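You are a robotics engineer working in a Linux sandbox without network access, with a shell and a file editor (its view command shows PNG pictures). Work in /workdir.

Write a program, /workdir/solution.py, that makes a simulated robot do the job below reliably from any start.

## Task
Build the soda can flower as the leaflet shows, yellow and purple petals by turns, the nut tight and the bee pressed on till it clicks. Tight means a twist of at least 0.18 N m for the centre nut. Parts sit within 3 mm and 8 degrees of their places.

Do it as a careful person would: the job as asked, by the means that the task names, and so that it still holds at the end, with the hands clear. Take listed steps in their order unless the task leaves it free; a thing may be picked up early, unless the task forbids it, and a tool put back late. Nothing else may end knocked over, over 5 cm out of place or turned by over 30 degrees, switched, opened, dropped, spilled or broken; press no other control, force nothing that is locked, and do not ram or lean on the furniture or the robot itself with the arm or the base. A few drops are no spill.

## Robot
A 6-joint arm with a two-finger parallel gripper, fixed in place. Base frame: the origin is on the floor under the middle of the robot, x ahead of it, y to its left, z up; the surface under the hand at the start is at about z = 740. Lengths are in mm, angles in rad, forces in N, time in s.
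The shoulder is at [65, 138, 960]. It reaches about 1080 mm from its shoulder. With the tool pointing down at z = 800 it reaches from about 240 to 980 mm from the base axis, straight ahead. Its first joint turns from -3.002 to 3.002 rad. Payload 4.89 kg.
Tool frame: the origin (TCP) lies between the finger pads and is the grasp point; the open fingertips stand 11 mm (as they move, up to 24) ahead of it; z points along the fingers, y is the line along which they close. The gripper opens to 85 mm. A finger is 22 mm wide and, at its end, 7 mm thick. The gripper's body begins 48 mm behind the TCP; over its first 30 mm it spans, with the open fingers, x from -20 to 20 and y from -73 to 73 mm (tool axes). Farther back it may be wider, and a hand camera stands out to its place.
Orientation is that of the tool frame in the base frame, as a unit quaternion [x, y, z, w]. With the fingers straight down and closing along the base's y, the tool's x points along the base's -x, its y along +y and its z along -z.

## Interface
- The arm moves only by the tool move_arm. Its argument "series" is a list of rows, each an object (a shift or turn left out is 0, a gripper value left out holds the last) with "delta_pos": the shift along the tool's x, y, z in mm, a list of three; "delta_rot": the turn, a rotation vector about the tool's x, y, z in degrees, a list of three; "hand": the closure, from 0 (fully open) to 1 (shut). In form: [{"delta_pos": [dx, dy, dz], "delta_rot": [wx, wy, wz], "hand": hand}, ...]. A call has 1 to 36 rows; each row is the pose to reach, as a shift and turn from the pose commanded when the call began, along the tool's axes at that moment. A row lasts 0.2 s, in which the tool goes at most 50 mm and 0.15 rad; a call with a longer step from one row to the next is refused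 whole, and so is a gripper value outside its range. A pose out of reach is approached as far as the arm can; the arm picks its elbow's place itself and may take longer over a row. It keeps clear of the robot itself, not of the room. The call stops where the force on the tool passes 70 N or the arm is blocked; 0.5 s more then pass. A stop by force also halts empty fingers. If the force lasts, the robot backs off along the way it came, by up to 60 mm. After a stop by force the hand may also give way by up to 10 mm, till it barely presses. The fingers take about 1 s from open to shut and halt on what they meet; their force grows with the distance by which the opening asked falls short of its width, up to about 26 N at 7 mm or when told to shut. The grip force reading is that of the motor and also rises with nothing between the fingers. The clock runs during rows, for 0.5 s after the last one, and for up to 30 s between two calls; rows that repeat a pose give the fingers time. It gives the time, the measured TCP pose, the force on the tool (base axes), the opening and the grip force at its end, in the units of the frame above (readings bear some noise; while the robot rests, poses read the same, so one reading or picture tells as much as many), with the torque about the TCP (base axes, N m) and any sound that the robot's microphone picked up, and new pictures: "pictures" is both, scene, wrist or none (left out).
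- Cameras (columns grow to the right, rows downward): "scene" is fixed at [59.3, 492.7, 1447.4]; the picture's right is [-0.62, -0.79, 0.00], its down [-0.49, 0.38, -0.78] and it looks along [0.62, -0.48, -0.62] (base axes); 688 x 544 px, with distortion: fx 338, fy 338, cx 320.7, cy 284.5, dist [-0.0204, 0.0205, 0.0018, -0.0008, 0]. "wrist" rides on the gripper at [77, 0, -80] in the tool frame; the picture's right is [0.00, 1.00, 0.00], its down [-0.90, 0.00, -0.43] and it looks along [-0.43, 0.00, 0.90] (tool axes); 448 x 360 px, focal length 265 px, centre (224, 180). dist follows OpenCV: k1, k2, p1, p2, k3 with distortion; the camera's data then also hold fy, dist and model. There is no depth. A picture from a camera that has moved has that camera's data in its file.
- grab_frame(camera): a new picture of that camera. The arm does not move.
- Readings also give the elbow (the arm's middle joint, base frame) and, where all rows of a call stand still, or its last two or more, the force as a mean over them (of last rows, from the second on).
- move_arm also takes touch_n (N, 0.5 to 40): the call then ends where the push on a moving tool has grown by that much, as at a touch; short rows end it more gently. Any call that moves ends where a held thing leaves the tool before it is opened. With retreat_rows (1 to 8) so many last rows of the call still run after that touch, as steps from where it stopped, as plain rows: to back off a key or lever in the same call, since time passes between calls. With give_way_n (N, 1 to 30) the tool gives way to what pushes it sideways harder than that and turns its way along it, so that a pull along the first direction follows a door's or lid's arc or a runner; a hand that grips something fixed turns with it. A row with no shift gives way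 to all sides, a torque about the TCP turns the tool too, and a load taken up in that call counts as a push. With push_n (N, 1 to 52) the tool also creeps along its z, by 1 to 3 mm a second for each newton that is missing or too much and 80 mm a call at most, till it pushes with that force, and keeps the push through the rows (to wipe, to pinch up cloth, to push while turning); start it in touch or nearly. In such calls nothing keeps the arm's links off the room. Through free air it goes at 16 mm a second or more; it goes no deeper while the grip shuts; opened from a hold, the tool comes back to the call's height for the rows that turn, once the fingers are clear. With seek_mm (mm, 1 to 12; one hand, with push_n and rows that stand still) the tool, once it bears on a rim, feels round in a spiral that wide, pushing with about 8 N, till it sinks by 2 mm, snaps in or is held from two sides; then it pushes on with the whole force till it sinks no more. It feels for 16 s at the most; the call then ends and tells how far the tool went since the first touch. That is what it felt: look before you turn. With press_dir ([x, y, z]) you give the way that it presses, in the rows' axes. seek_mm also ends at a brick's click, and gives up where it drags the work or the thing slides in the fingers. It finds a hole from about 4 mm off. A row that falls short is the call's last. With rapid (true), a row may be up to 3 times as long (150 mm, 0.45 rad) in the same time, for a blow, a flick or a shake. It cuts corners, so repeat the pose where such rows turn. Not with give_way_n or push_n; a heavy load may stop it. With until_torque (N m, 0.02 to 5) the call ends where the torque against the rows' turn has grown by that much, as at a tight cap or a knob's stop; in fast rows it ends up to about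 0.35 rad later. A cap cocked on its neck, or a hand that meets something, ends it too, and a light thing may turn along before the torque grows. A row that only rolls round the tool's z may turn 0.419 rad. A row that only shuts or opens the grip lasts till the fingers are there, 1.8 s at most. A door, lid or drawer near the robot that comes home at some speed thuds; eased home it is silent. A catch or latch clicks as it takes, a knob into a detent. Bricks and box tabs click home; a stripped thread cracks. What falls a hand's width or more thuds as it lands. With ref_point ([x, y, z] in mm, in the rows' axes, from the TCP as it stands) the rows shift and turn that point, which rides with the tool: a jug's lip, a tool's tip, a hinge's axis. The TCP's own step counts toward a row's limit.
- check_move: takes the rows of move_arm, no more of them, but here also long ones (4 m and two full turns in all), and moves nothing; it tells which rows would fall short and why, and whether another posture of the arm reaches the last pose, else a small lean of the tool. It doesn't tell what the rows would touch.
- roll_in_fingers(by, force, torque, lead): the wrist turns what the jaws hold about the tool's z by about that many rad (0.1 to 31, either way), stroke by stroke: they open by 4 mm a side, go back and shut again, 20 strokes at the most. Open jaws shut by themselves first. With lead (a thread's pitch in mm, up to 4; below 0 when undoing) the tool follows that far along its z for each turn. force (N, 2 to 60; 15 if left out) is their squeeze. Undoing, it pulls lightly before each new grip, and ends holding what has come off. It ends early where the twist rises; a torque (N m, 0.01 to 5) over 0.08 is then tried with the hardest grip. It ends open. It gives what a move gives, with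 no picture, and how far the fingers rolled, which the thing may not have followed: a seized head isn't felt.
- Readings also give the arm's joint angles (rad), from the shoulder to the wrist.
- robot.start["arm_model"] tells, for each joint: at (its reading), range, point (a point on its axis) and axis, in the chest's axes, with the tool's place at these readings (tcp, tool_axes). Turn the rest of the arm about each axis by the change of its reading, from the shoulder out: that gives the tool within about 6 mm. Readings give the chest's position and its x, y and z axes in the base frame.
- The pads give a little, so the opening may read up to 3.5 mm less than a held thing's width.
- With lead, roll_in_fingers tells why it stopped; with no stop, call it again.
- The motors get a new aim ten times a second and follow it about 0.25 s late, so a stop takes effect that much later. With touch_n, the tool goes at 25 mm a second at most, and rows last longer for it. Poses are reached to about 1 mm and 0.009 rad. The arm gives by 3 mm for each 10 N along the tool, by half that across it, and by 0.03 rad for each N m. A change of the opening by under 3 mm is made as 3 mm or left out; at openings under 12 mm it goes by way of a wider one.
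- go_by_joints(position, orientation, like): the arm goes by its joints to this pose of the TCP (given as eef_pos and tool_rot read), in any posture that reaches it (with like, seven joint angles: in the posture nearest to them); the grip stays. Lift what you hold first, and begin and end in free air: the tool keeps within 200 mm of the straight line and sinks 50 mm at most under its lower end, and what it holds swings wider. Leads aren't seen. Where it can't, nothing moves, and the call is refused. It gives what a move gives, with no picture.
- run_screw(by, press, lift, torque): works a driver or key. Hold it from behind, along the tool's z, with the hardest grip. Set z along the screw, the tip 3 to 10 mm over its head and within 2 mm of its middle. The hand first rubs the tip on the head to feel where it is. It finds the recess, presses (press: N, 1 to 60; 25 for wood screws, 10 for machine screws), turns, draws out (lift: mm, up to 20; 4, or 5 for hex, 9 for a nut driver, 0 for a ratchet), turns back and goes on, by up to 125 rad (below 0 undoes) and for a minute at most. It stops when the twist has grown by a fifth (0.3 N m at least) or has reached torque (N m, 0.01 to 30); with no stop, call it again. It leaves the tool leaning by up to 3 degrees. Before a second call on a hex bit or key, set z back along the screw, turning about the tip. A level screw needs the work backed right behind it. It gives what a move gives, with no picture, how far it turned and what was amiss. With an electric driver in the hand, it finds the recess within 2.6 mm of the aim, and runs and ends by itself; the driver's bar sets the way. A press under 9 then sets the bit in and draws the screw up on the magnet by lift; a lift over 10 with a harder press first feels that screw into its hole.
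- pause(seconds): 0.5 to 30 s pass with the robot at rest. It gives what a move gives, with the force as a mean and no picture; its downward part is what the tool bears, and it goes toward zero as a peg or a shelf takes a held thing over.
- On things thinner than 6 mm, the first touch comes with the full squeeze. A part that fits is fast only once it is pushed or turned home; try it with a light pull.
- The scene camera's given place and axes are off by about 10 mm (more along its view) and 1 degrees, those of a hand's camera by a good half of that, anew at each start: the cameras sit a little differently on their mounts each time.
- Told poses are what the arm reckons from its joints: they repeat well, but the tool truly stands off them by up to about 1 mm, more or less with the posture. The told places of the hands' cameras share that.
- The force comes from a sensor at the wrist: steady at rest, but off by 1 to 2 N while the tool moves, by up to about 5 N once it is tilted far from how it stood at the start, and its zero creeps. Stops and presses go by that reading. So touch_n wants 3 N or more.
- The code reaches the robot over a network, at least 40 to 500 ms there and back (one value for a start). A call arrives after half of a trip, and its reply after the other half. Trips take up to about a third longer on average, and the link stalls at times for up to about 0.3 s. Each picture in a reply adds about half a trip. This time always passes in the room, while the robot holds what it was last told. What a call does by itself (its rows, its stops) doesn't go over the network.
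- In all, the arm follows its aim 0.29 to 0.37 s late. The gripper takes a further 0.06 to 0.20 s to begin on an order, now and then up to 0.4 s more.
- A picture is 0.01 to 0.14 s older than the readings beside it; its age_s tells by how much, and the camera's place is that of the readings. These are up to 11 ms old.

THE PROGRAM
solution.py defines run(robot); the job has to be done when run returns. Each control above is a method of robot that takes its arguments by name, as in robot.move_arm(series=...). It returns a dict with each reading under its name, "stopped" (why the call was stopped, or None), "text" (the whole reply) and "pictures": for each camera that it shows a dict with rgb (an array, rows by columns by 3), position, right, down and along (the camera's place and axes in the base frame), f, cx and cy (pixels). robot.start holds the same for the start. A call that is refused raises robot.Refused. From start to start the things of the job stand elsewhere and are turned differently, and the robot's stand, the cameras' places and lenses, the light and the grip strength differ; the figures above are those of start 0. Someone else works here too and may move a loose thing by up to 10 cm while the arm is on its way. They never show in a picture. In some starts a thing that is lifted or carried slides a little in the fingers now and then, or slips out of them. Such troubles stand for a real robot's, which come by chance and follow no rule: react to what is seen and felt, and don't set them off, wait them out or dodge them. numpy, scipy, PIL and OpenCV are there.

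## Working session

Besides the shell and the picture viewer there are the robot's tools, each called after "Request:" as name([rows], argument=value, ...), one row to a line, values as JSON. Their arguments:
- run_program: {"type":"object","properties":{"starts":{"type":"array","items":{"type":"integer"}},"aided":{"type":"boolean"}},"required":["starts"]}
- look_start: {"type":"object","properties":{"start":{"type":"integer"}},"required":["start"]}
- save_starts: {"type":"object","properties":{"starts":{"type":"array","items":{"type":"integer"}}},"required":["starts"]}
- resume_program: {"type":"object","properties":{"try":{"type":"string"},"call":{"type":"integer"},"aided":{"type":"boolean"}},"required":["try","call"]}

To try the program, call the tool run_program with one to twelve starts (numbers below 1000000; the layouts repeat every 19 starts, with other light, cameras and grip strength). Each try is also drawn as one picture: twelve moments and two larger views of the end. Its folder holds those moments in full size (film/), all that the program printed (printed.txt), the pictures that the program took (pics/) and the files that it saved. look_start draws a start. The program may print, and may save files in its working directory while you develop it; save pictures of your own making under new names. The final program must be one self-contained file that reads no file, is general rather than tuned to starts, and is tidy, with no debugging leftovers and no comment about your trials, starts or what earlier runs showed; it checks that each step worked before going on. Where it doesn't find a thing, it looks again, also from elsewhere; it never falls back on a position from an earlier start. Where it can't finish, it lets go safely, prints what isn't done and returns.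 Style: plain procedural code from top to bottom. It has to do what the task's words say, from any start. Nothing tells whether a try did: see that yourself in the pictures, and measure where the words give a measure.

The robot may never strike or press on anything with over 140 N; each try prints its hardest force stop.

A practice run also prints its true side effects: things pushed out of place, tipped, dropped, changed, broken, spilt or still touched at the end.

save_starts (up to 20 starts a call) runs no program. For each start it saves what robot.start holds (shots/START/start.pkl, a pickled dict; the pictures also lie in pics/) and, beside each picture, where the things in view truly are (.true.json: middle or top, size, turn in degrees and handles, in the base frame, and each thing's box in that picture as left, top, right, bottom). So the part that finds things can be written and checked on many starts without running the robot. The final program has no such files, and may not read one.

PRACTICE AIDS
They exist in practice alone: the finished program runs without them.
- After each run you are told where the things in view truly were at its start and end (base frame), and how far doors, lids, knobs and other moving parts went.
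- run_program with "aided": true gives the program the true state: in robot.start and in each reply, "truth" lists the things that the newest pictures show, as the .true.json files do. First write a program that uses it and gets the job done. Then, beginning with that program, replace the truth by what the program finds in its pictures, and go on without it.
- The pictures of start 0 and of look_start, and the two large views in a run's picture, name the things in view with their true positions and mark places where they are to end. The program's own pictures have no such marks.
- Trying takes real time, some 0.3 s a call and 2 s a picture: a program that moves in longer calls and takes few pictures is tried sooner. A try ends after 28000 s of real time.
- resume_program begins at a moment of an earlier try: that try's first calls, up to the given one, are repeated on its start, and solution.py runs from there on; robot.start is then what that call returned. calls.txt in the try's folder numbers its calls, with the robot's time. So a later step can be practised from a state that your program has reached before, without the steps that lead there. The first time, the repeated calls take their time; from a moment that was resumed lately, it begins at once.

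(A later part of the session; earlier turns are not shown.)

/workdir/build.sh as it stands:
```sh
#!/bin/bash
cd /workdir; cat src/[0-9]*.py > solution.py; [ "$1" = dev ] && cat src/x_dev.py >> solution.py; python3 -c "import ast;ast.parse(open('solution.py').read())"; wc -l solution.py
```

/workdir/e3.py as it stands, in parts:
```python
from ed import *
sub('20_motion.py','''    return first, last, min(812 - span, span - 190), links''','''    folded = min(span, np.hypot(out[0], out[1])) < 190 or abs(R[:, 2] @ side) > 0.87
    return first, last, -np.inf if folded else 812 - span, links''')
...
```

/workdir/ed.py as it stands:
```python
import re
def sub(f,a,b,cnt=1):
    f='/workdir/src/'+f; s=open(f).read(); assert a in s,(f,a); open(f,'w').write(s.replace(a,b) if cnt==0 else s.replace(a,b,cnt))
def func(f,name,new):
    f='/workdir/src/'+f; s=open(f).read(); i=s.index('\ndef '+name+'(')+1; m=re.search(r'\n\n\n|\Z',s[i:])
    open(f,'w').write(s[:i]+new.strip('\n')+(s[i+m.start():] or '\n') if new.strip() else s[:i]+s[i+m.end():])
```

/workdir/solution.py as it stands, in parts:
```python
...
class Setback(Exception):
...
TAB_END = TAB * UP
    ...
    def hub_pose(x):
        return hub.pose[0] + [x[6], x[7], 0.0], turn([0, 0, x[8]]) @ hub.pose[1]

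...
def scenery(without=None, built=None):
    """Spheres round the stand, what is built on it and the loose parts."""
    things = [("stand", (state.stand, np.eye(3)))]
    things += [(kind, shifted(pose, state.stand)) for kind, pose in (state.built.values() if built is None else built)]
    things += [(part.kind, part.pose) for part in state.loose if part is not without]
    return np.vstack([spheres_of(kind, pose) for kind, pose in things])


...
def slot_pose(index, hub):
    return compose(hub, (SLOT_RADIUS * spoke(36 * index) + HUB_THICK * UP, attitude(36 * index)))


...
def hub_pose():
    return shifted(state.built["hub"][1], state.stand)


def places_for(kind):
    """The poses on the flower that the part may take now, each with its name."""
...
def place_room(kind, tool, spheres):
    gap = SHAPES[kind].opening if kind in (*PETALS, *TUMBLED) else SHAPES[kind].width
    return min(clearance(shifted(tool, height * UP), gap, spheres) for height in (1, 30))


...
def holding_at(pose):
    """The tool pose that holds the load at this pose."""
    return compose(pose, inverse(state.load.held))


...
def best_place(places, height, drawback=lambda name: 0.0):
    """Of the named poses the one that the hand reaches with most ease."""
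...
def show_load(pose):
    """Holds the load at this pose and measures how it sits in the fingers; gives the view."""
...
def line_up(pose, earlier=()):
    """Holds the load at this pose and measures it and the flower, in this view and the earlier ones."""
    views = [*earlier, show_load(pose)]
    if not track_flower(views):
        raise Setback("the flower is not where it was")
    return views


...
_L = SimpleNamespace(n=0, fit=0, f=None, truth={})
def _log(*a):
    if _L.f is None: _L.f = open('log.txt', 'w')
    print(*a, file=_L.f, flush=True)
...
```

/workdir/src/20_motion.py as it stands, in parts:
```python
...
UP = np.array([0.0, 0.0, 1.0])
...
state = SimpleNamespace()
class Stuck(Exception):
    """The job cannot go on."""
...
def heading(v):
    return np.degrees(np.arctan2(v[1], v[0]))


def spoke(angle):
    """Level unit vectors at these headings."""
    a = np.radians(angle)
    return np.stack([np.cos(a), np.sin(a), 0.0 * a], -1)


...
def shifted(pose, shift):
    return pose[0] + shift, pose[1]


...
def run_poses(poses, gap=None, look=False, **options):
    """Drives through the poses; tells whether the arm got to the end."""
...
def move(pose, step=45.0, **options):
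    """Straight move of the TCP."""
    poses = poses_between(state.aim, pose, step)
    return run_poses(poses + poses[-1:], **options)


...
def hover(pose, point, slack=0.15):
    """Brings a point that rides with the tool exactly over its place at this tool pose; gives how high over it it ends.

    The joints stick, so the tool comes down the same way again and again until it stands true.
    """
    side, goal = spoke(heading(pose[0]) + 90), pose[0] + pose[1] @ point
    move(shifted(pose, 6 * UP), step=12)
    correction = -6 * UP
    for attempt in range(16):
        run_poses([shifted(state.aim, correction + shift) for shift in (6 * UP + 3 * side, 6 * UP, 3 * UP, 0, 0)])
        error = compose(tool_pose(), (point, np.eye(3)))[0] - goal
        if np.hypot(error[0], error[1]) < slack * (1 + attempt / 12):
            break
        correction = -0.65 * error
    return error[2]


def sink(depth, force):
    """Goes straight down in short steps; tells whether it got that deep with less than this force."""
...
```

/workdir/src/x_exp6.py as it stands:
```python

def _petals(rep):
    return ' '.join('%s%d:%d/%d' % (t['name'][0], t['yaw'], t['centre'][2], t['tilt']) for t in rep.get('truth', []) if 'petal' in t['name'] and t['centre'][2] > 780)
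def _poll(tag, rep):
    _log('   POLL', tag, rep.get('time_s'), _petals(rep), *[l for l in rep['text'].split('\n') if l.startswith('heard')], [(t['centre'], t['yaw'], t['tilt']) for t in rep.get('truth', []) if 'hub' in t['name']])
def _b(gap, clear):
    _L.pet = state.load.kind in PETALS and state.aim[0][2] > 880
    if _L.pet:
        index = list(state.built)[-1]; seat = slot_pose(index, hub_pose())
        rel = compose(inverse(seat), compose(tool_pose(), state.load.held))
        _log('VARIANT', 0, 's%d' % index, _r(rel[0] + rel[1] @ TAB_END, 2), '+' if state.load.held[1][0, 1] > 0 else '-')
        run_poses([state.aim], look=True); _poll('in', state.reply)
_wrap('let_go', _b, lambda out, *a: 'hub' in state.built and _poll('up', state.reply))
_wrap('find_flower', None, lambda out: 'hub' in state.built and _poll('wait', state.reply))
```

View /workdir/v/a.png

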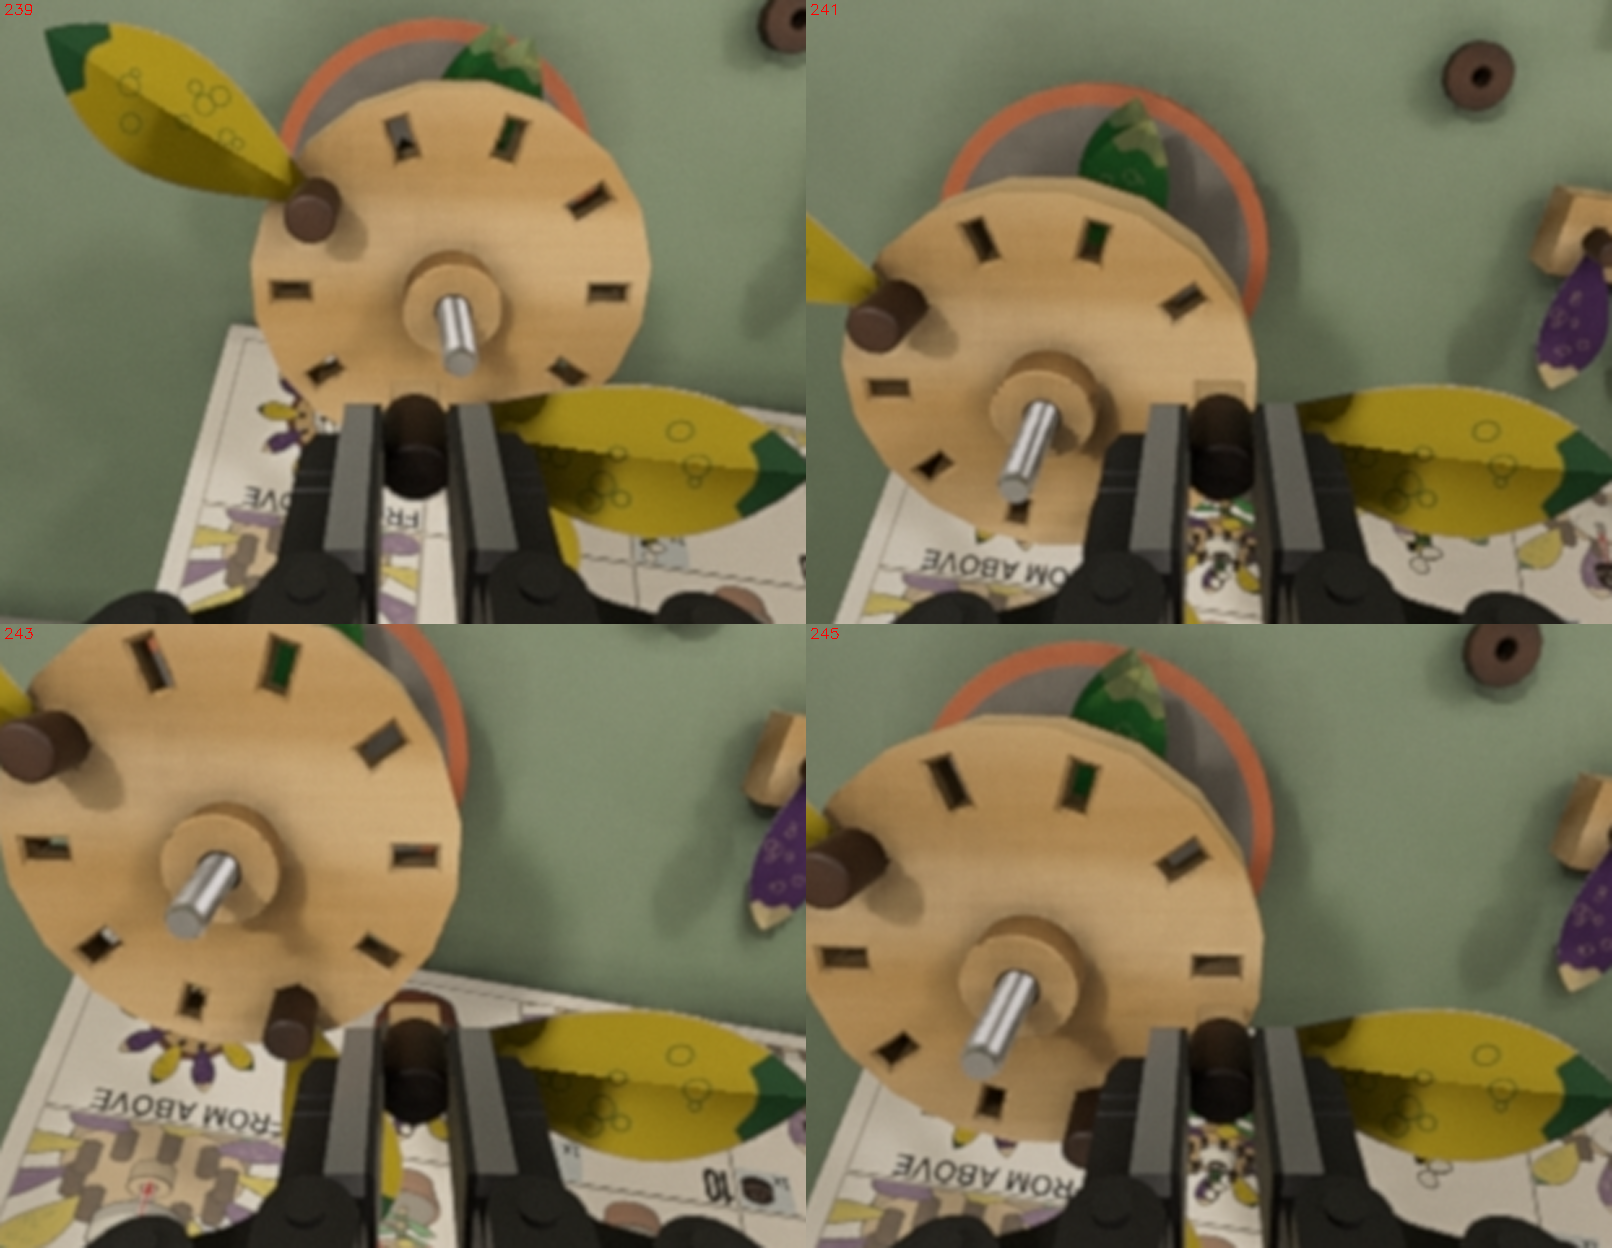

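```bash
cd /workdir
cat > e.py <<'EOF'
from ed import *
sub('20_motion.py','side, goal = spoke(heading(pose[0]) + 90), pose[0]','side, goal = spoke(heading(pose[0]) + 45), pose[0]')
sub('20_motion.py','(6 * UP + 3 * side, 6 * UP, 3 * UP, 0, 0)','(6 * UP + 4.5 * side, 6 * UP, 3 * UP, 0, 0)')
EOF
python3 e.py
cat > src/x_exp8.py <<'EOF'

_set = set_petal
def set_petal(part):
    if part.kind == 'yellow': return _set(part)
    rng = np.random.default_rng(int(_os.getcwd().split('start')[-1])); out = []
    def pic():
        run_poses([state.aim], look=True); _poll('x', state.reply); return _L.n
    loads = []
    for k in range(22):
        try:
            index, seat = best_place(places_for('purple'), 0, lambda i: rng.random())
            if k % 6 == 0:
                for angle in (0, -50, 50):
                    pose = shifted(seat, 55 * spoke(36 * index + angle + heading(hub_pose()[1][:, 0])) + 62 * UP)
                    if place_room(part.kind, holding_at(pose), scenery()) > 5:
                        show_load(pose); loads.append(_L.n)
            ahead = holding_at(seat)[1][:, 0]; ns = []; views = []
            for shift in (40 * UP - 72 * ahead, 30 * UP):
                views = line_up(shifted(slot_pose(index, hub_pose()), shift), views); ns.append(_L.n)
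            if np.linalg.norm(part.held[0] - part.gripped[0]) > 1.3: break
            seat = slot_pose(index, hub_pose())
            dr, dt = [(0, 0), (0, 0), (0, .55), (0, -.55), (0, .9), (0, -.9), (.9, 0), (-.9, 0)][rng.integers(8)]
            mode = rng.integers(2); n0 = _L.n
            height = 13.5 + hover(holding_at(shifted(seat, 13.5 * UP + seat[1] @ [dr, dt, 0])), part.held[0] + part.held[1] @ TAB_END, 0.2)
            A = pic()
            ok = sink(height - 0.9, 2.0) if mode == 0 else run_poses([shifted(state.aim, -s * (height - 0.9) * UP) for s in (.3, .6, .85, 1, 1)])
            B = pic()
            run_poses([shifted(state.aim, s * (height - 0.9) * UP) for s in (.3, .6, .85, 1, 1)])
            C = pic()
            move(shifted(state.aim, 25 * UP))
            out.append(dict(index=index, dr=dr, dt=dt, mode=mode, ns=ns, A=A, B=B, C=C, ok=ok, held=part.held, gripped=part.gripped, hub=hub_pose(), loads=list(loads), hov=A - n0 - 2, built=dict(state.built), stand=state.stand))
            _log('CYCLE', k, index, dr, dt, mode, ok)
            _pk.dump(out, open('cyc.pkl', 'wb'))
        except Setback as e:
            _log('CYCLE fail', e); break
    state.load = None
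    raise Stuck('end of experiment')
EOF
./build.sh dev; cat src/x_exp6.py src/x_exp8.py >> solution.py
```

```text
1702 solution.py
```

Request:
run_program(starts=[8,4,0,12,13,24,29,31,44,53], aided=true)

```text
start 8: the program ran to its end; ended at 974 s after 453 calls; force stops 0; side effects: none; picture: runs/038_start8/film.png
truly, at the start (base frame, mm): stem stand middle [657.0, -150.0, 837.0], turned 91.0 degrees; bamboo spacer middle [450.0, -165.0, 748.0], turned 148.0 degrees; collar with leaves middle [792.0, -527.0, 747.0], turned -162.0 degrees; bamboo spacer middle [500.0, -326.0, 748.0], turned -83.0 degrees; collar with leaves middle [839.0, -411.0, 747.0], turned 0.0 degrees; bamboo spacer middle [377.0, -300.0, 748.0], turned 44.0 degrees; five-pointed calyx middle [563.0, -500.0, 748.0], turned -82.0 degrees; slotted hub middle [597.0, -332.0, 753.0], turned -100.0 degrees; can bottom dome middle [408.0, -79.0, 748.0], turned 156.0 degrees; yellow petal middle [376.0, 196.0, 743.0], turned 142.0 degrees; yellow petal middle [554.0, 197.0, 761.0], turned 0.0 degrees; yellow petal middle [457.0, 203.0, 743.0], turned 91.0 degrees; yellow petal middle [554.0, 113.0, 761.0], turned 0.0 degrees; yellow petal middle [447.0, 35.0, 743.0], turned -62.0 degrees; purple petal middle [663.0, 230.0, 761.0], turned 0.0 degrees; purple petal middle [663.0, 188.0, 761.0], turned 0.0 degrees
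truly, at the end (base frame, mm): stem stand middle [665.0, -63.0, 837.0], turned 92.0 degrees; collar with leaves middle [665.0, -64.0, 842.0], turned 172.0 degrees; bamboo spacer middle [665.0, -63.0, 800.0], turned -69.0 degrees; collar with leaves middle [665.0, -63.0, 814.0], turned -8.0 degrees; slotted hub middle [665.0, -63.0, 892.0], turned -83.0 degrees; can bottom dome middle [408.0, -79.0, 748.0], turned 156.0 degrees; yellow petal middle [591.0, -50.0, 895.0], turned 170.0 degrees; yellow petal middle [717.0, -119.0, 895.0], turned -48.0 degrees; yellow petal middle [734.0, -31.0, 895.0], turned 26.0 degrees; yellow petal middle [656.0, 12.0, 894.0], turned 97.0 degrees; yellow petal middle [629.0, -130.0, 894.0], turned -119.0 degrees; purple petal middle [663.0, 230.0, 761.0], turned 0.0 degrees; purple petal middle [663.0, 188.0, 761.0], turned 0.0 degrees; purple petal middle [662.0, 146.0, 761.0], turned 0.0 degrees; purple petal middle [662.0, 104.0, 761.0], turned 0.0 degrees; purple petal middle [359.0, -192.0, 743.0], turned -20.0 degrees
Setback: the flower is not where it was
Setback: the purple is not where it was
Setback: the purple is not where it was
Setback: the purple is not where it was
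Setback: the purple is not where it was
Not done from the purple on: the purple is not where it was
calls 453 time 973.7

start 4: the program ran to its end; ended at 1323 s after 684 calls; force stops 0; side effects: flower purple3 is still touched; picture: runs/038_start4/film.png
truly, at the start (base frame, mm): stem stand middle [693.0, -144.0, 837.0], turned 83.0 degrees; bamboo spacer middle [532.0, -134.0, 748.0], turned -162.0 degrees; collar with leaves middle [301.0, -270.0, 747.0], turned 49.0 degrees; bamboo spacer middle [524.0, -38.0, 748.0], turned 160.0 degrees; collar with leaves middle [642.0, -391.0, 747.0], turned 92.0 degrees; bamboo spacer middle [485.0, -20.0, 748.0], turned 130.0 degrees; five-pointed calyx middle [779.0, -450.0, 748.0], turned -16.0 degrees; slotted hub middle [536.0, -324.0, 753.0], turned 83.0 degrees; can bottom dome middle [538.0, -476.0, 748.0], turned -124.0 degrees; yellow petal middle [572.0, 230.0, 761.0], turned -2.0 degrees; yellow petal middle [571.0, 188.0, 761.0], turned -2.0 degrees; yellow petal middle [569.0, 146.0, 761.0], turned -2.0 degrees; yellow petal middle [463.0, 79.0, 743.0], turned -109.0 degrees; yellow petal middle [567.0, 62.0, 761.0], turned -2.0 degrees; purple petal middle [761.0, 248.0, 743.0], turned 4.0 degrees; purple petal middle [679.0, 197.0, 761.0], turned 0.0 degrees
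truly, at the end (base frame, mm): stem stand middle [693.0, -144.0, 837.0], turned 83.0 degrees; bamboo spacer middle [692.0, -144.0, 800.0], turned -127.0 degrees; collar with leaves middle [692.0, -144.0, 842.0], turned 175.0 degrees; bamboo spacer middle [692.0, -144.0, 828.0], turned 163.0 degrees; collar with leaves middle [693.0, -144.0, 814.0], turned 175.0 degrees; slotted hub middle [692.0, -144.0, 892.0], turned 106.0 degrees; can bottom dome middle [538.0, -476.0, 748.0], turned -124.0 degrees; yellow petal middle [671.0, -71.0, 894.0], turned 106.0 degrees; yellow petal middle [700.0, -227.0, 754.0], turned 158.0 degrees; yellow petal middle [488.0, -91.0, 754.0], turned -25.0 degrees; yellow petal middle [688.0, -235.0, 754.0], turned -38.0 degrees; yellow petal middle [755.0, -101.0, 894.0], turned 34.0 degrees; purple petal middle [761.0, 248.0, 743.0], turned 4.0 degrees; purple petal middle [679.0, 197.0, 761.0], turned 0.0 degrees; purple petal middle [679.0, 155.0, 761.0], turned 0.0 degrees; purple petal middle [713.0, -216.0, 1031.0], turned -74.0 degrees
Not done from the purple on: end of experiment
calls 684 time 1322.5

start 0: the program ran to its end; ended at 1239 s after 719 calls; force stops 0; side effects: flower purple4 is still touched; picture: runs/038_start0/film.png
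truly, at the start (base frame, mm): stem stand middle [643.0, -8.0, 837.0], turned 180.0 degrees; bamboo spacer middle [499.0, -87.0, 748.0], turned 174.0 degrees; collar with leaves middle [671.0, -193.0, 747.0], turned 175.0 degrees; bamboo spacer middle [621.0, -293.0, 748.0], turned -22.0 degrees; collar with leaves middle [786.0, -262.0, 747.0], turned -2.0 degrees; bamboo spacer middle [648.0, -128.0, 748.0], turned -71.0 degrees; five-pointed calyx middle [726.0, -428.0, 748.0], turned -70.0 degrees; slotted hub middle [498.0, -240.0, 753.0], turned -83.0 degrees; can bottom dome middle [488.0, -353.0, 748.0], turned 68.0 degrees; yellow petal middle [484.0, 287.0, 761.0], turned 16.0 degrees; yellow petal middle [495.0, 246.0, 761.0], turned 16.0 degrees; yellow petal middle [506.0, 206.0, 761.0], turned 16.0 degrees; yellow petal middle [518.0, 165.0, 761.0], turned 16.0 degrees; yellow petal middle [529.0, 125.0, 761.0], turned 16.0 degrees; purple petal middle [862.0, 261.0, 743.0], turned -27.0 degrees; purple petal middle [679.0, 247.0, 761.0], turned 0.0 degrees
truly, at the end (base frame, mm): stem stand middle [643.0, -8.0, 837.0], turned 180.0 degrees; bamboo spacer middle [642.0, -9.0, 828.0], turned -156.0 degrees; collar with leaves middle [642.0, -9.0, 814.0], turned -177.0 degrees; collar with leaves middle [642.0, -8.0, 842.0], turned 6.0 degrees; slotted hub middle [642.0, -8.0, 892.0], turned -60.0 degrees; can bottom dome middle [488.0, -353.0, 748.0], turned 68.0 degrees; yellow petal middle [635.0, -83.0, 895.0], turned -96.0 degrees; yellow petal middle [564.0, 188.0, 754.0], turned -11.0 degrees; yellow petal middle [712.0, -39.0, 894.0], turned -24.0 degrees; yellow petal middle [569.0, -25.0, 895.0], turned -168.0 degrees; yellow petal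 middle [693.0, 49.0, 894.0], turned 48.0 degrees; purple petal middle [862.0, 261.0, 743.0], turned -27.0 degrees; purple petal middle [679.0, 247.0, 761.0], turned 0.0 degrees; purple petal middle [679.0, 205.0, 761.0], turned 0.0 degrees; purple petal middle [679.0, 163.0, 761.0], turned 0.0 degrees; purple petal middle [591.0, -64.0, 1030.0], turned -133.0 degrees
Not done from the purple on: end of experiment
calls 719 time 1238.7

start 12: the program ran to its end; ended at 1399 s after 768 calls; force stops 0; side effects: flower purple3 is still touched; picture: runs/038_start12/film.png
truly, at the start (base frame, mm): stem stand middle [725.0, 13.0, 837.0], turned 23.0 degrees; bamboo spacer middle [645.0, -253.0, 748.0], turned -40.0 degrees; collar with leaves middle [776.0, -326.0, 747.0], turned 88.0 degrees; bamboo spacer middle [821.0, -152.0, 748.0], turned 17.0 degrees; collar with leaves middle [964.0, -188.0, 747.0], turned 65.0 degrees; bamboo spacer middle [554.0, -182.0, 748.0], turned -169.0 degrees; five-pointed calyx middle [473.0, -121.0, 748.0], turned -79.0 degrees; slotted hub middle [667.0, -162.0, 753.0], turned -175.0 degrees; can bottom dome middle [890.0, -345.0, 748.0], turned 157.0 degrees; yellow petal middle [647.0, 408.0, 761.0], turned -9.0 degrees; yellow petal middle [640.0, 367.0, 761.0], turned -9.0 degrees; yellow petal middle [633.0, 325.0, 761.0], turned -9.0 degrees; yellow petal middle [627.0, 284.0, 761.0], turned -9.0 degrees; yellow petal middle [507.0, 116.0, 743.0], turned 114.0 degrees; purple petal middle [795.0, 378.0, 761.0], turned 1.0 degrees; purple petal middle [796.0, 336.0, 761.0], turned 1.0 degrees
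truly, at the end (base frame, mm): stem stand middle [726.0, 77.0, 837.0], turned 23.0 degrees; collar with leaves middle [726.0, 78.0, 814.0], turned -172.0 degrees; collar with leaves middle [725.0, 77.0, 842.0], turned 8.0 degrees; slotted hub middle [726.0, 77.0, 892.0], turned -139.0 degrees; can bottom dome middle [890.0, -345.0, 748.0], turned 157.0 degrees; yellow petal middle [702.0, 74.0, 908.0], turned -112.0 degrees; yellow petal middle [784.0, 127.0, 894.0], turned 41.0 degrees; yellow petal middle [709.0, 4.0, 895.0], turned -103.0 degrees; yellow petal middle [673.0, 225.0, 754.0], turned 177.0 degrees; purple petal middle [795.0, 378.0, 761.0], turned 1.0 degrees; purple petal middle [796.0, 336.0, 761.0], turned 1.0 degrees; purple petal middle [802.0, 82.0, 1030.0], turned 5.0 degrees; purple petal middle [834.0, 183.0, 754.0], turned -31.0 degrees; centre nut middle [432.0, 23.0, 747.0], turned -158.0 degrees; bee cap middle [561.0, -14.0, 754.0], turned 174.0 degrees; flower leaflet middle [984.0, 116.0, 873.0], turned -89.0 degrees
Setback: the flower is not where it was
Not done from the purple on: end of experiment
calls 768 time 1399.4

start 13: the program ran to its end; ended at 1416 s after 756 calls; force stops 0; side effects: flower purple3 is still touched; picture: runs/038_start13/film.png
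truly, at the start (base frame, mm): stem stand middle [593.0, -90.0, 837.0], turned -91.0 degrees; bamboo spacer middle [519.0, -244.0, 748.0], turned 126.0 degrees; collar with leaves middle [791.0, -408.0, 747.0], turned 34.0 degrees; bamboo spacer middle [735.0, -298.0, 748.0], turned -164.0 degrees; collar with leaves middle [725.0, -112.0, 747.0], turned 73.0 degrees; bamboo spacer middle [626.0, -188.0, 748.0], turned 58.0 degrees; five-pointed calyx middle [351.0, -252.0, 748.0], turned -98.0 degrees; slotted hub middle [609.0, -270.0, 753.0], turned -90.0 degrees; can bottom dome middle [570.0, -398.0, 748.0], turned -125.0 degrees; yellow petal middle [452.0, 268.0, 743.0], turned -115.0 degrees; yellow petal middle [564.0, 264.0, 761.0], turned 5.0 degrees; yellow petal middle [567.0, 222.0, 761.0], turned 5.0 degrees; yellow petal middle [571.0, 181.0, 761.0], turned 5.0 degrees; yellow petal middle [360.0, 7.0, 743.0], turned -14.0 degrees; purple petal middle [829.0, 294.0, 743.0], turned -4.0 degrees; purple petal middle [714.0, 195.0, 761.0], turned -13.0 degrees
truly, at the end (base frame, mm): stem stand middle [593.0, -90.0, 837.0], turned -91.0 degrees; bamboo spacer middle [592.0, -90.0, 828.0], turned 120.0 degrees; collar with leaves middle [593.0, -89.0, 842.0], turned -5.0 degrees; collar with leaves middle [592.0, -91.0, 814.0], turned 174.0 degrees; bamboo spacer middle [593.0, -90.0, 800.0], turned 73.0 degrees; slotted hub middle [593.0, -90.0, 892.0], turned -86.0 degrees; can bottom dome middle [570.0, -398.0, 748.0], turned -125.0 degrees; yellow petal middle [568.0, -228.0, 754.0], turned -19.0 degrees; yellow petal middle [588.0, -13.0, 895.0], turned 94.0 degrees; yellow petal middle [642.0, -148.0, 894.0], turned -50.0 degrees; yellow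 petal middle [311.0, -137.0, 754.0], turned 55.0 degrees; yellow petal middle [761.0, -137.0, 754.0], turned -95.0 degrees; purple petal middle [829.0, 294.0, 743.0], turned -4.0 degrees; purple petal middle [714.0, 195.0, 761.0], turned -13.0 degrees; purple petal middle [705.0, 154.0, 761.0], turned -13.0 degrees; purple petal middle [544.0, -31.0, 1031.0], turned 130.0 degrees
Setback: the leaves is not where it was
Not done from the purple on: end of experiment
calls 756 time 1416.0

start 24: the program ran to its end; ended at 933 s after 483 calls; force stops 0; side effects: flower purple3 is still touched; picture: runs/038_start24/film.png
truly, at the start (base frame, mm): stem stand middle [746.0, -55.0, 837.0], turned 93.0 degrees; bamboo spacer middle [538.0, -312.0, 748.0], turned 129.0 degrees; collar with leaves middle [432.0, -147.0, 747.0], turned 39.0 degrees; bamboo spacer middle [725.0, -388.0, 748.0], turned -31.0 degrees; collar with leaves middle [784.0, -336.0, 747.0], turned -172.0 degrees; bamboo spacer middle [946.0, -363.0, 748.0], turned 66.0 degrees; five-pointed calyx middle [680.0, -479.0, 748.0], turned 170.0 degrees; slotted hub middle [732.0, -215.0, 753.0], turned -35.0 degrees; can bottom dome middle [569.0, -375.0, 748.0], turned 107.0 degrees; yellow petal middle [483.0, 320.0, 743.0], turned 180.0 degrees; yellow petal middle [388.0, 174.0, 743.0], turned -125.0 degrees; yellow petal middle [604.0, 205.0, 761.0], turned 0.0 degrees; yellow petal middle [604.0, 163.0, 761.0], turned 0.0 degrees; yellow petal middle [538.0, 9.0, 743.0], turned -34.0 degrees; purple petal middle [640.0, 345.0, 736.0], turned 65.0 degrees; purple petal middle [781.0, 276.0, 761.0], turned 0.0 degrees
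truly, at the end (base frame, mm): stem stand middle [746.0, -55.0, 837.0], turned 93.0 degrees; bamboo spacer middle [746.0, -55.0, 800.0], turned 147.0 degrees; collar with leaves middle [747.0, -55.0, 842.0], turned 1.0 degrees; bamboo spacer middle [746.0, -55.0, 828.0], turned 7.0 degrees; collar with leaves middle [746.0, -56.0, 814.0], turned -179.0 degrees; slotted hub middle [747.0, -55.0, 892.0], turned -35.0 degrees; can bottom dome middle [569.0, -375.0, 748.0], turned 107.0 degrees; yellow petal middle [791.0, 94.0, 754.0], turned 176.0 degrees; yellow petal middle [739.0, -22.0, 908.0], turned 66.0 degrees; yellow petal middle [823.0, -53.0, 894.0], turned 1.0 degrees; yellow petal middle [684.0, -11.0, 894.0], turned 145.0 degrees; yellow petal middle [827.0, -33.0, 754.0], turned 75.0 degrees; purple petal middle [640.0, 345.0, 736.0], turned 65.0 degrees; purple petal middle [781.0, 276.0, 761.0], turned 0.0 degrees; purple petal middle [780.0, 234.0, 761.0], turned 0.0 degrees; purple petal middle [723.0, -126.0, 1027.0], turned -108.0 degrees
Not done from the purple on: end of experiment
calls 483 time 932.6

start 29: the program ran to its end; ended at 1194 s after 692 calls; force stops 0; side effects: flower purple3 is still touched; picture: runs/038_start29/film.png
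truly, at the start (base frame, mm): stem stand middle [855.0, -119.0, 837.0], turned 174.0 degrees; bamboo spacer middle [763.0, 23.0, 748.0], turned -35.0 degrees; collar with leaves middle [708.0, -49.0, 747.0], turned 93.0 degrees; bamboo spacer middle [708.0, -514.0, 748.0], turned -165.0 degrees; collar with leaves middle [903.0, -405.0, 747.0], turned -92.0 degrees; bamboo spacer middle [498.0, -480.0, 748.0], turned 149.0 degrees; five-pointed calyx middle [711.0, -201.0, 748.0], turned -19.0 degrees; slotted hub middle [701.0, -328.0, 753.0], turned -102.0 degrees; yellow petal middle [704.0, 228.0, 761.0], turned 2.0 degrees; yellow petal middle [706.0, 186.0, 761.0], turned 2.0 degrees; yellow petal middle [573.0, 174.0, 743.0], turned 56.0 degrees; yellow petal middle [708.0, 102.0, 761.0], turned 2.0 degrees; yellow petal middle [587.0, -10.0, 743.0], turned 126.0 degrees; purple petal middle [876.0, 233.0, 761.0], turned -20.0 degrees; purple petal middle [861.0, 194.0, 761.0], turned -20.0 degrees; purple petal middle [847.0, 154.0, 761.0], turned -20.0 degrees
truly, at the end (base frame, mm): stem stand middle [855.0, -119.0, 837.0], turned 174.0 degrees; bamboo spacer middle [854.0, -119.0, 800.0], turned -39.0 degrees; collar with leaves middle [855.0, -119.0, 814.0], turned 177.0 degrees; bamboo spacer middle [855.0, -118.0, 828.0], turned -147.0 degrees; collar with leaves middle [855.0, -118.0, 842.0], turned -3.0 degrees; slotted hub middle [855.0, -119.0, 892.0], turned -90.0 degrees; can bottom dome middle [776.0, -570.0, 748.0], turned 11.0 degrees; yellow petal middle [928.0, -96.0, 894.0], turned 18.0 degrees; yellow petal middle [832.0, -173.0, 907.0], turned -117.0 degrees; yellow petal middle [768.0, -128.0, 754.0], turned -74.0 degrees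; yellow petal middle [900.0, -181.0, 894.0], turned -54.0 degrees; yellow petal middle [856.0, -42.0, 894.0], turned 90.0 degrees; purple petal middle [876.0, 233.0, 761.0], turned -20.0 degrees; purple petal middle [861.0, 193.0, 761.0], turned -20.0 degrees; purple petal middle [847.0, 154.0, 761.0], turned -20.0 degrees; purple petal middle [812.0, -58.0, 1031.0], turned 131.0 degrees
Not done from the purple on: end of experiment
calls 692 time 1194.3

start 31: the program ran to its end; ended at 805 s after 432 calls; force stops 0; side effects: flower purple3 is still touched; picture: runs/038_start31/film.png
truly, at the start (base frame, mm): stem stand middle [725.0, 14.0, 837.0], turned 23.0 degrees; bamboo spacer middle [645.0, -253.0, 748.0], turned -40.0 degrees; collar with leaves middle [776.0, -325.0, 747.0], turned 88.0 degrees; bamboo spacer middle [821.0, -152.0, 748.0], turned 17.0 degrees; collar with leaves middle [964.0, -187.0, 747.0], turned 65.0 degrees; bamboo spacer middle [554.0, -181.0, 748.0], turned -169.0 degrees; five-pointed calyx middle [473.0, -121.0, 748.0], turned -79.0 degrees; slotted hub middle [667.0, -162.0, 753.0], turned -175.0 degrees; can bottom dome middle [890.0, -345.0, 748.0], turned 157.0 degrees; yellow petal middle [647.0, 408.0, 761.0], turned -9.0 degrees; yellow petal middle [640.0, 367.0, 761.0], turned -9.0 degrees; yellow petal middle [633.0, 326.0, 761.0], turned -9.0 degrees; yellow petal middle [626.0, 284.0, 761.0], turned -9.0 degrees; yellow petal middle [507.0, 116.0, 743.0], turned 114.0 degrees; purple petal middle [795.0, 378.0, 761.0], turned 1.0 degrees; purple petal middle [796.0, 336.0, 761.0], turned 1.0 degrees
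truly, at the end (base frame, mm): stem stand middle [725.0, 14.0, 837.0], turned 23.0 degrees; collar with leaves middle [725.0, 14.0, 814.0], turned -166.0 degrees; collar with leaves middle [725.0, 14.0, 842.0], turned 8.0 degrees; slotted hub middle [725.0, 15.0, 892.0], turned -176.0 degrees; can bottom dome middle [890.0, -345.0, 748.0], turned 157.0 degrees; yellow petal middle [599.0, 76.0, 754.0], turned 51.0 degrees; yellow petal middle [801.0, 19.0, 894.0], turned 4.0 degrees; yellow petal middle [602.0, 121.0, 754.0], turned 23.0 degrees; yellow petal middle [753.0, -56.0, 894.0], turned -68.0 degrees; purple petal middle [795.0, 378.0, 761.0], turned 1.0 degrees; purple petal middle [796.0, 336.0, 761.0], turned 1.0 degrees; purple petal middle [797.0, 294.0, 761.0], turned 1.0 degrees; purple petal middle [705.0, -58.0, 1029.0], turned -106.0 degrees; purple petal middle [833.0, 167.0, 743.0], turned -77.0 degrees; centre nut middle [433.0, 22.0, 747.0], turned -158.0 degrees; bee cap middle [561.0, -14.0, 754.0], turned 174.0 degrees
Not done from the purple on: end of experiment
calls 432 time 804.7

start 44: the program ran to its end; ended at 1336 s after 636 calls; force stops 0; side effects: flower purple3 is still touched; picture: runs/038_start44/film.png
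truly, at the start (base frame, mm): stem stand middle [648.0, -180.0, 837.0], turned 92.0 degrees; bamboo spacer middle [561.0, -431.0, 748.0], turned -9.0 degrees; collar with leaves middle [722.0, -337.0, 747.0], turned -89.0 degrees; bamboo spacer middle [427.0, -166.0, 748.0], turned -77.0 degrees; collar with leaves middle [856.0, -370.0, 747.0], turned -79.0 degrees; bamboo spacer middle [528.0, -159.0, 748.0], turned -115.0 degrees; five-pointed calyx middle [635.0, -533.0, 748.0], turned -90.0 degrees; slotted hub middle [553.0, -340.0, 753.0], turned -11.0 degrees; can bottom dome middle [436.0, -252.0, 748.0], turned -75.0 degrees; yellow petal middle [558.0, 257.0, 761.0], turned 1.0 degrees; yellow petal middle [559.0, 215.0, 761.0], turned 1.0 degrees; yellow petal middle [560.0, 173.0, 761.0], turned 1.0 degrees; yellow petal middle [575.0, -1.0, 743.0], turned 98.0 degrees; yellow petal middle [561.0, 89.0, 761.0], turned 1.0 degrees; purple petal middle [722.0, 270.0, 743.0], turned 173.0 degrees; purple petal middle [679.0, 197.0, 761.0], turned 0.0 degrees
truly, at the end (base frame, mm): stem stand middle [648.0, -180.0, 837.0], turned 92.0 degrees; collar with leaves middle [648.0, -179.0, 814.0], turned -12.0 degrees; bamboo spacer middle [648.0, -180.0, 828.0], turned -53.0 degrees; collar with leaves middle [648.0, -180.0, 842.0], turned -12.0 degrees; bamboo spacer middle [648.0, -179.0, 800.0], turned -96.0 degrees; slotted hub middle [647.0, -179.0, 892.0], turned 20.0 degrees; can bottom dome middle [436.0, -252.0, 748.0], turned -75.0 degrees; yellow petal middle [618.0, -67.0, 754.0], turned -2.0 degrees; yellow petal middle [735.0, -211.0, 754.0], turned 91.0 degrees; yellow petal middle [576.0, -206.0, 894.0], turned -160.0 degrees; yellow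 petal middle [689.0, -115.0, 896.0], turned 56.0 degrees; yellow petal middle [549.0, -333.0, 754.0], turned 149.0 degrees; purple petal middle [722.0, 270.0, 743.0], turned 173.0 degrees; purple petal middle [679.0, 197.0, 761.0], turned 0.0 degrees; purple petal middle [679.0, 155.0, 761.0], turned 0.0 degrees; purple petal middle [718.0, -156.0, 1027.0], turned 20.0 degrees
Setback: the leaves is not where it was
Setback: the yellow petal has slid in the fingers
Not done from the purple on: end of experiment
calls 636 time 1336.1

start 53: the program ran to its end; ended at 1429 s after 712 calls; force stops 0; side effects: flower purple2 is still touched; picture: runs/038_start53/film.png
truly, at the start (base frame, mm): stem stand middle [769.0, -92.0, 837.0], turned 162.0 degrees; bamboo spacer middle [563.0, -534.0, 748.0], turned -121.0 degrees; collar with leaves middle [604.0, -272.0, 747.0], turned -85.0 degrees; bamboo spacer middle [654.0, -349.0, 748.0], turned 44.0 degrees; collar with leaves middle [813.0, -238.0, 747.0], turned 178.0 degrees; bamboo spacer middle [571.0, -64.0, 748.0], turned 6.0 degrees; five-pointed calyx middle [795.0, -489.0, 748.0], turned -149.0 degrees; slotted hub middle [742.0, -333.0, 753.0], turned -97.0 degrees; can bottom dome middle [410.0, -308.0, 748.0], turned 30.0 degrees; yellow petal middle [446.0, 119.0, 743.0], turned 18.0 degrees; yellow petal middle [654.0, 197.0, 761.0], turned 0.0 degrees; yellow petal middle [654.0, 155.0, 761.0], turned 0.0 degrees; yellow petal middle [654.0, 113.0, 761.0], turned 0.0 degrees; yellow petal middle [654.0, 71.0, 761.0], turned 0.0 degrees; purple petal middle [799.0, 224.0, 761.0], turned -13.0 degrees; purple petal middle [790.0, 183.0, 761.0], turned -13.0 degrees
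truly, at the end (base frame, mm): stem stand middle [769.0, -92.0, 837.0], turned 162.0 degrees; collar with leaves middle [768.0, -93.0, 842.0], turned 2.0 degrees; bamboo spacer middle [769.0, -92.0, 828.0], turned 44.0 degrees; collar with leaves middle [769.0, -93.0, 814.0], turned -178.0 degrees; bamboo spacer middle [768.0, -93.0, 800.0], turned -12.0 degrees; slotted hub middle [768.0, -92.0, 892.0], turned -62.0 degrees; can bottom dome middle [410.0, -308.0, 748.0], turned 30.0 degrees; yellow petal middle [786.0, 29.0, 754.0], turned 58.0 degrees; yellow petal middle [609.0, -279.0, 754.0], turned -98.0 degrees; yellow petal middle [837.0, -125.0, 894.0], turned -26.0 degrees; yellow petal middle [601.0, 10.0, 754.0], turned 13.0 degrees; yellow petal middle [821.0, -36.0, 895.0], turned 46.0 degrees; purple petal middle [799.0, 224.0, 761.0], turned -13.0 degrees; purple petal middle [790.0, 183.0, 761.0], turned -13.0 degrees; purple petal middle [842.0, -78.0, 1030.0], turned 10.0 degrees; purple petal middle [771.0, 102.0, 761.0], turned -13.0 degrees
Not done from the purple on: end of experiment
calls 712 time 1428.3
```

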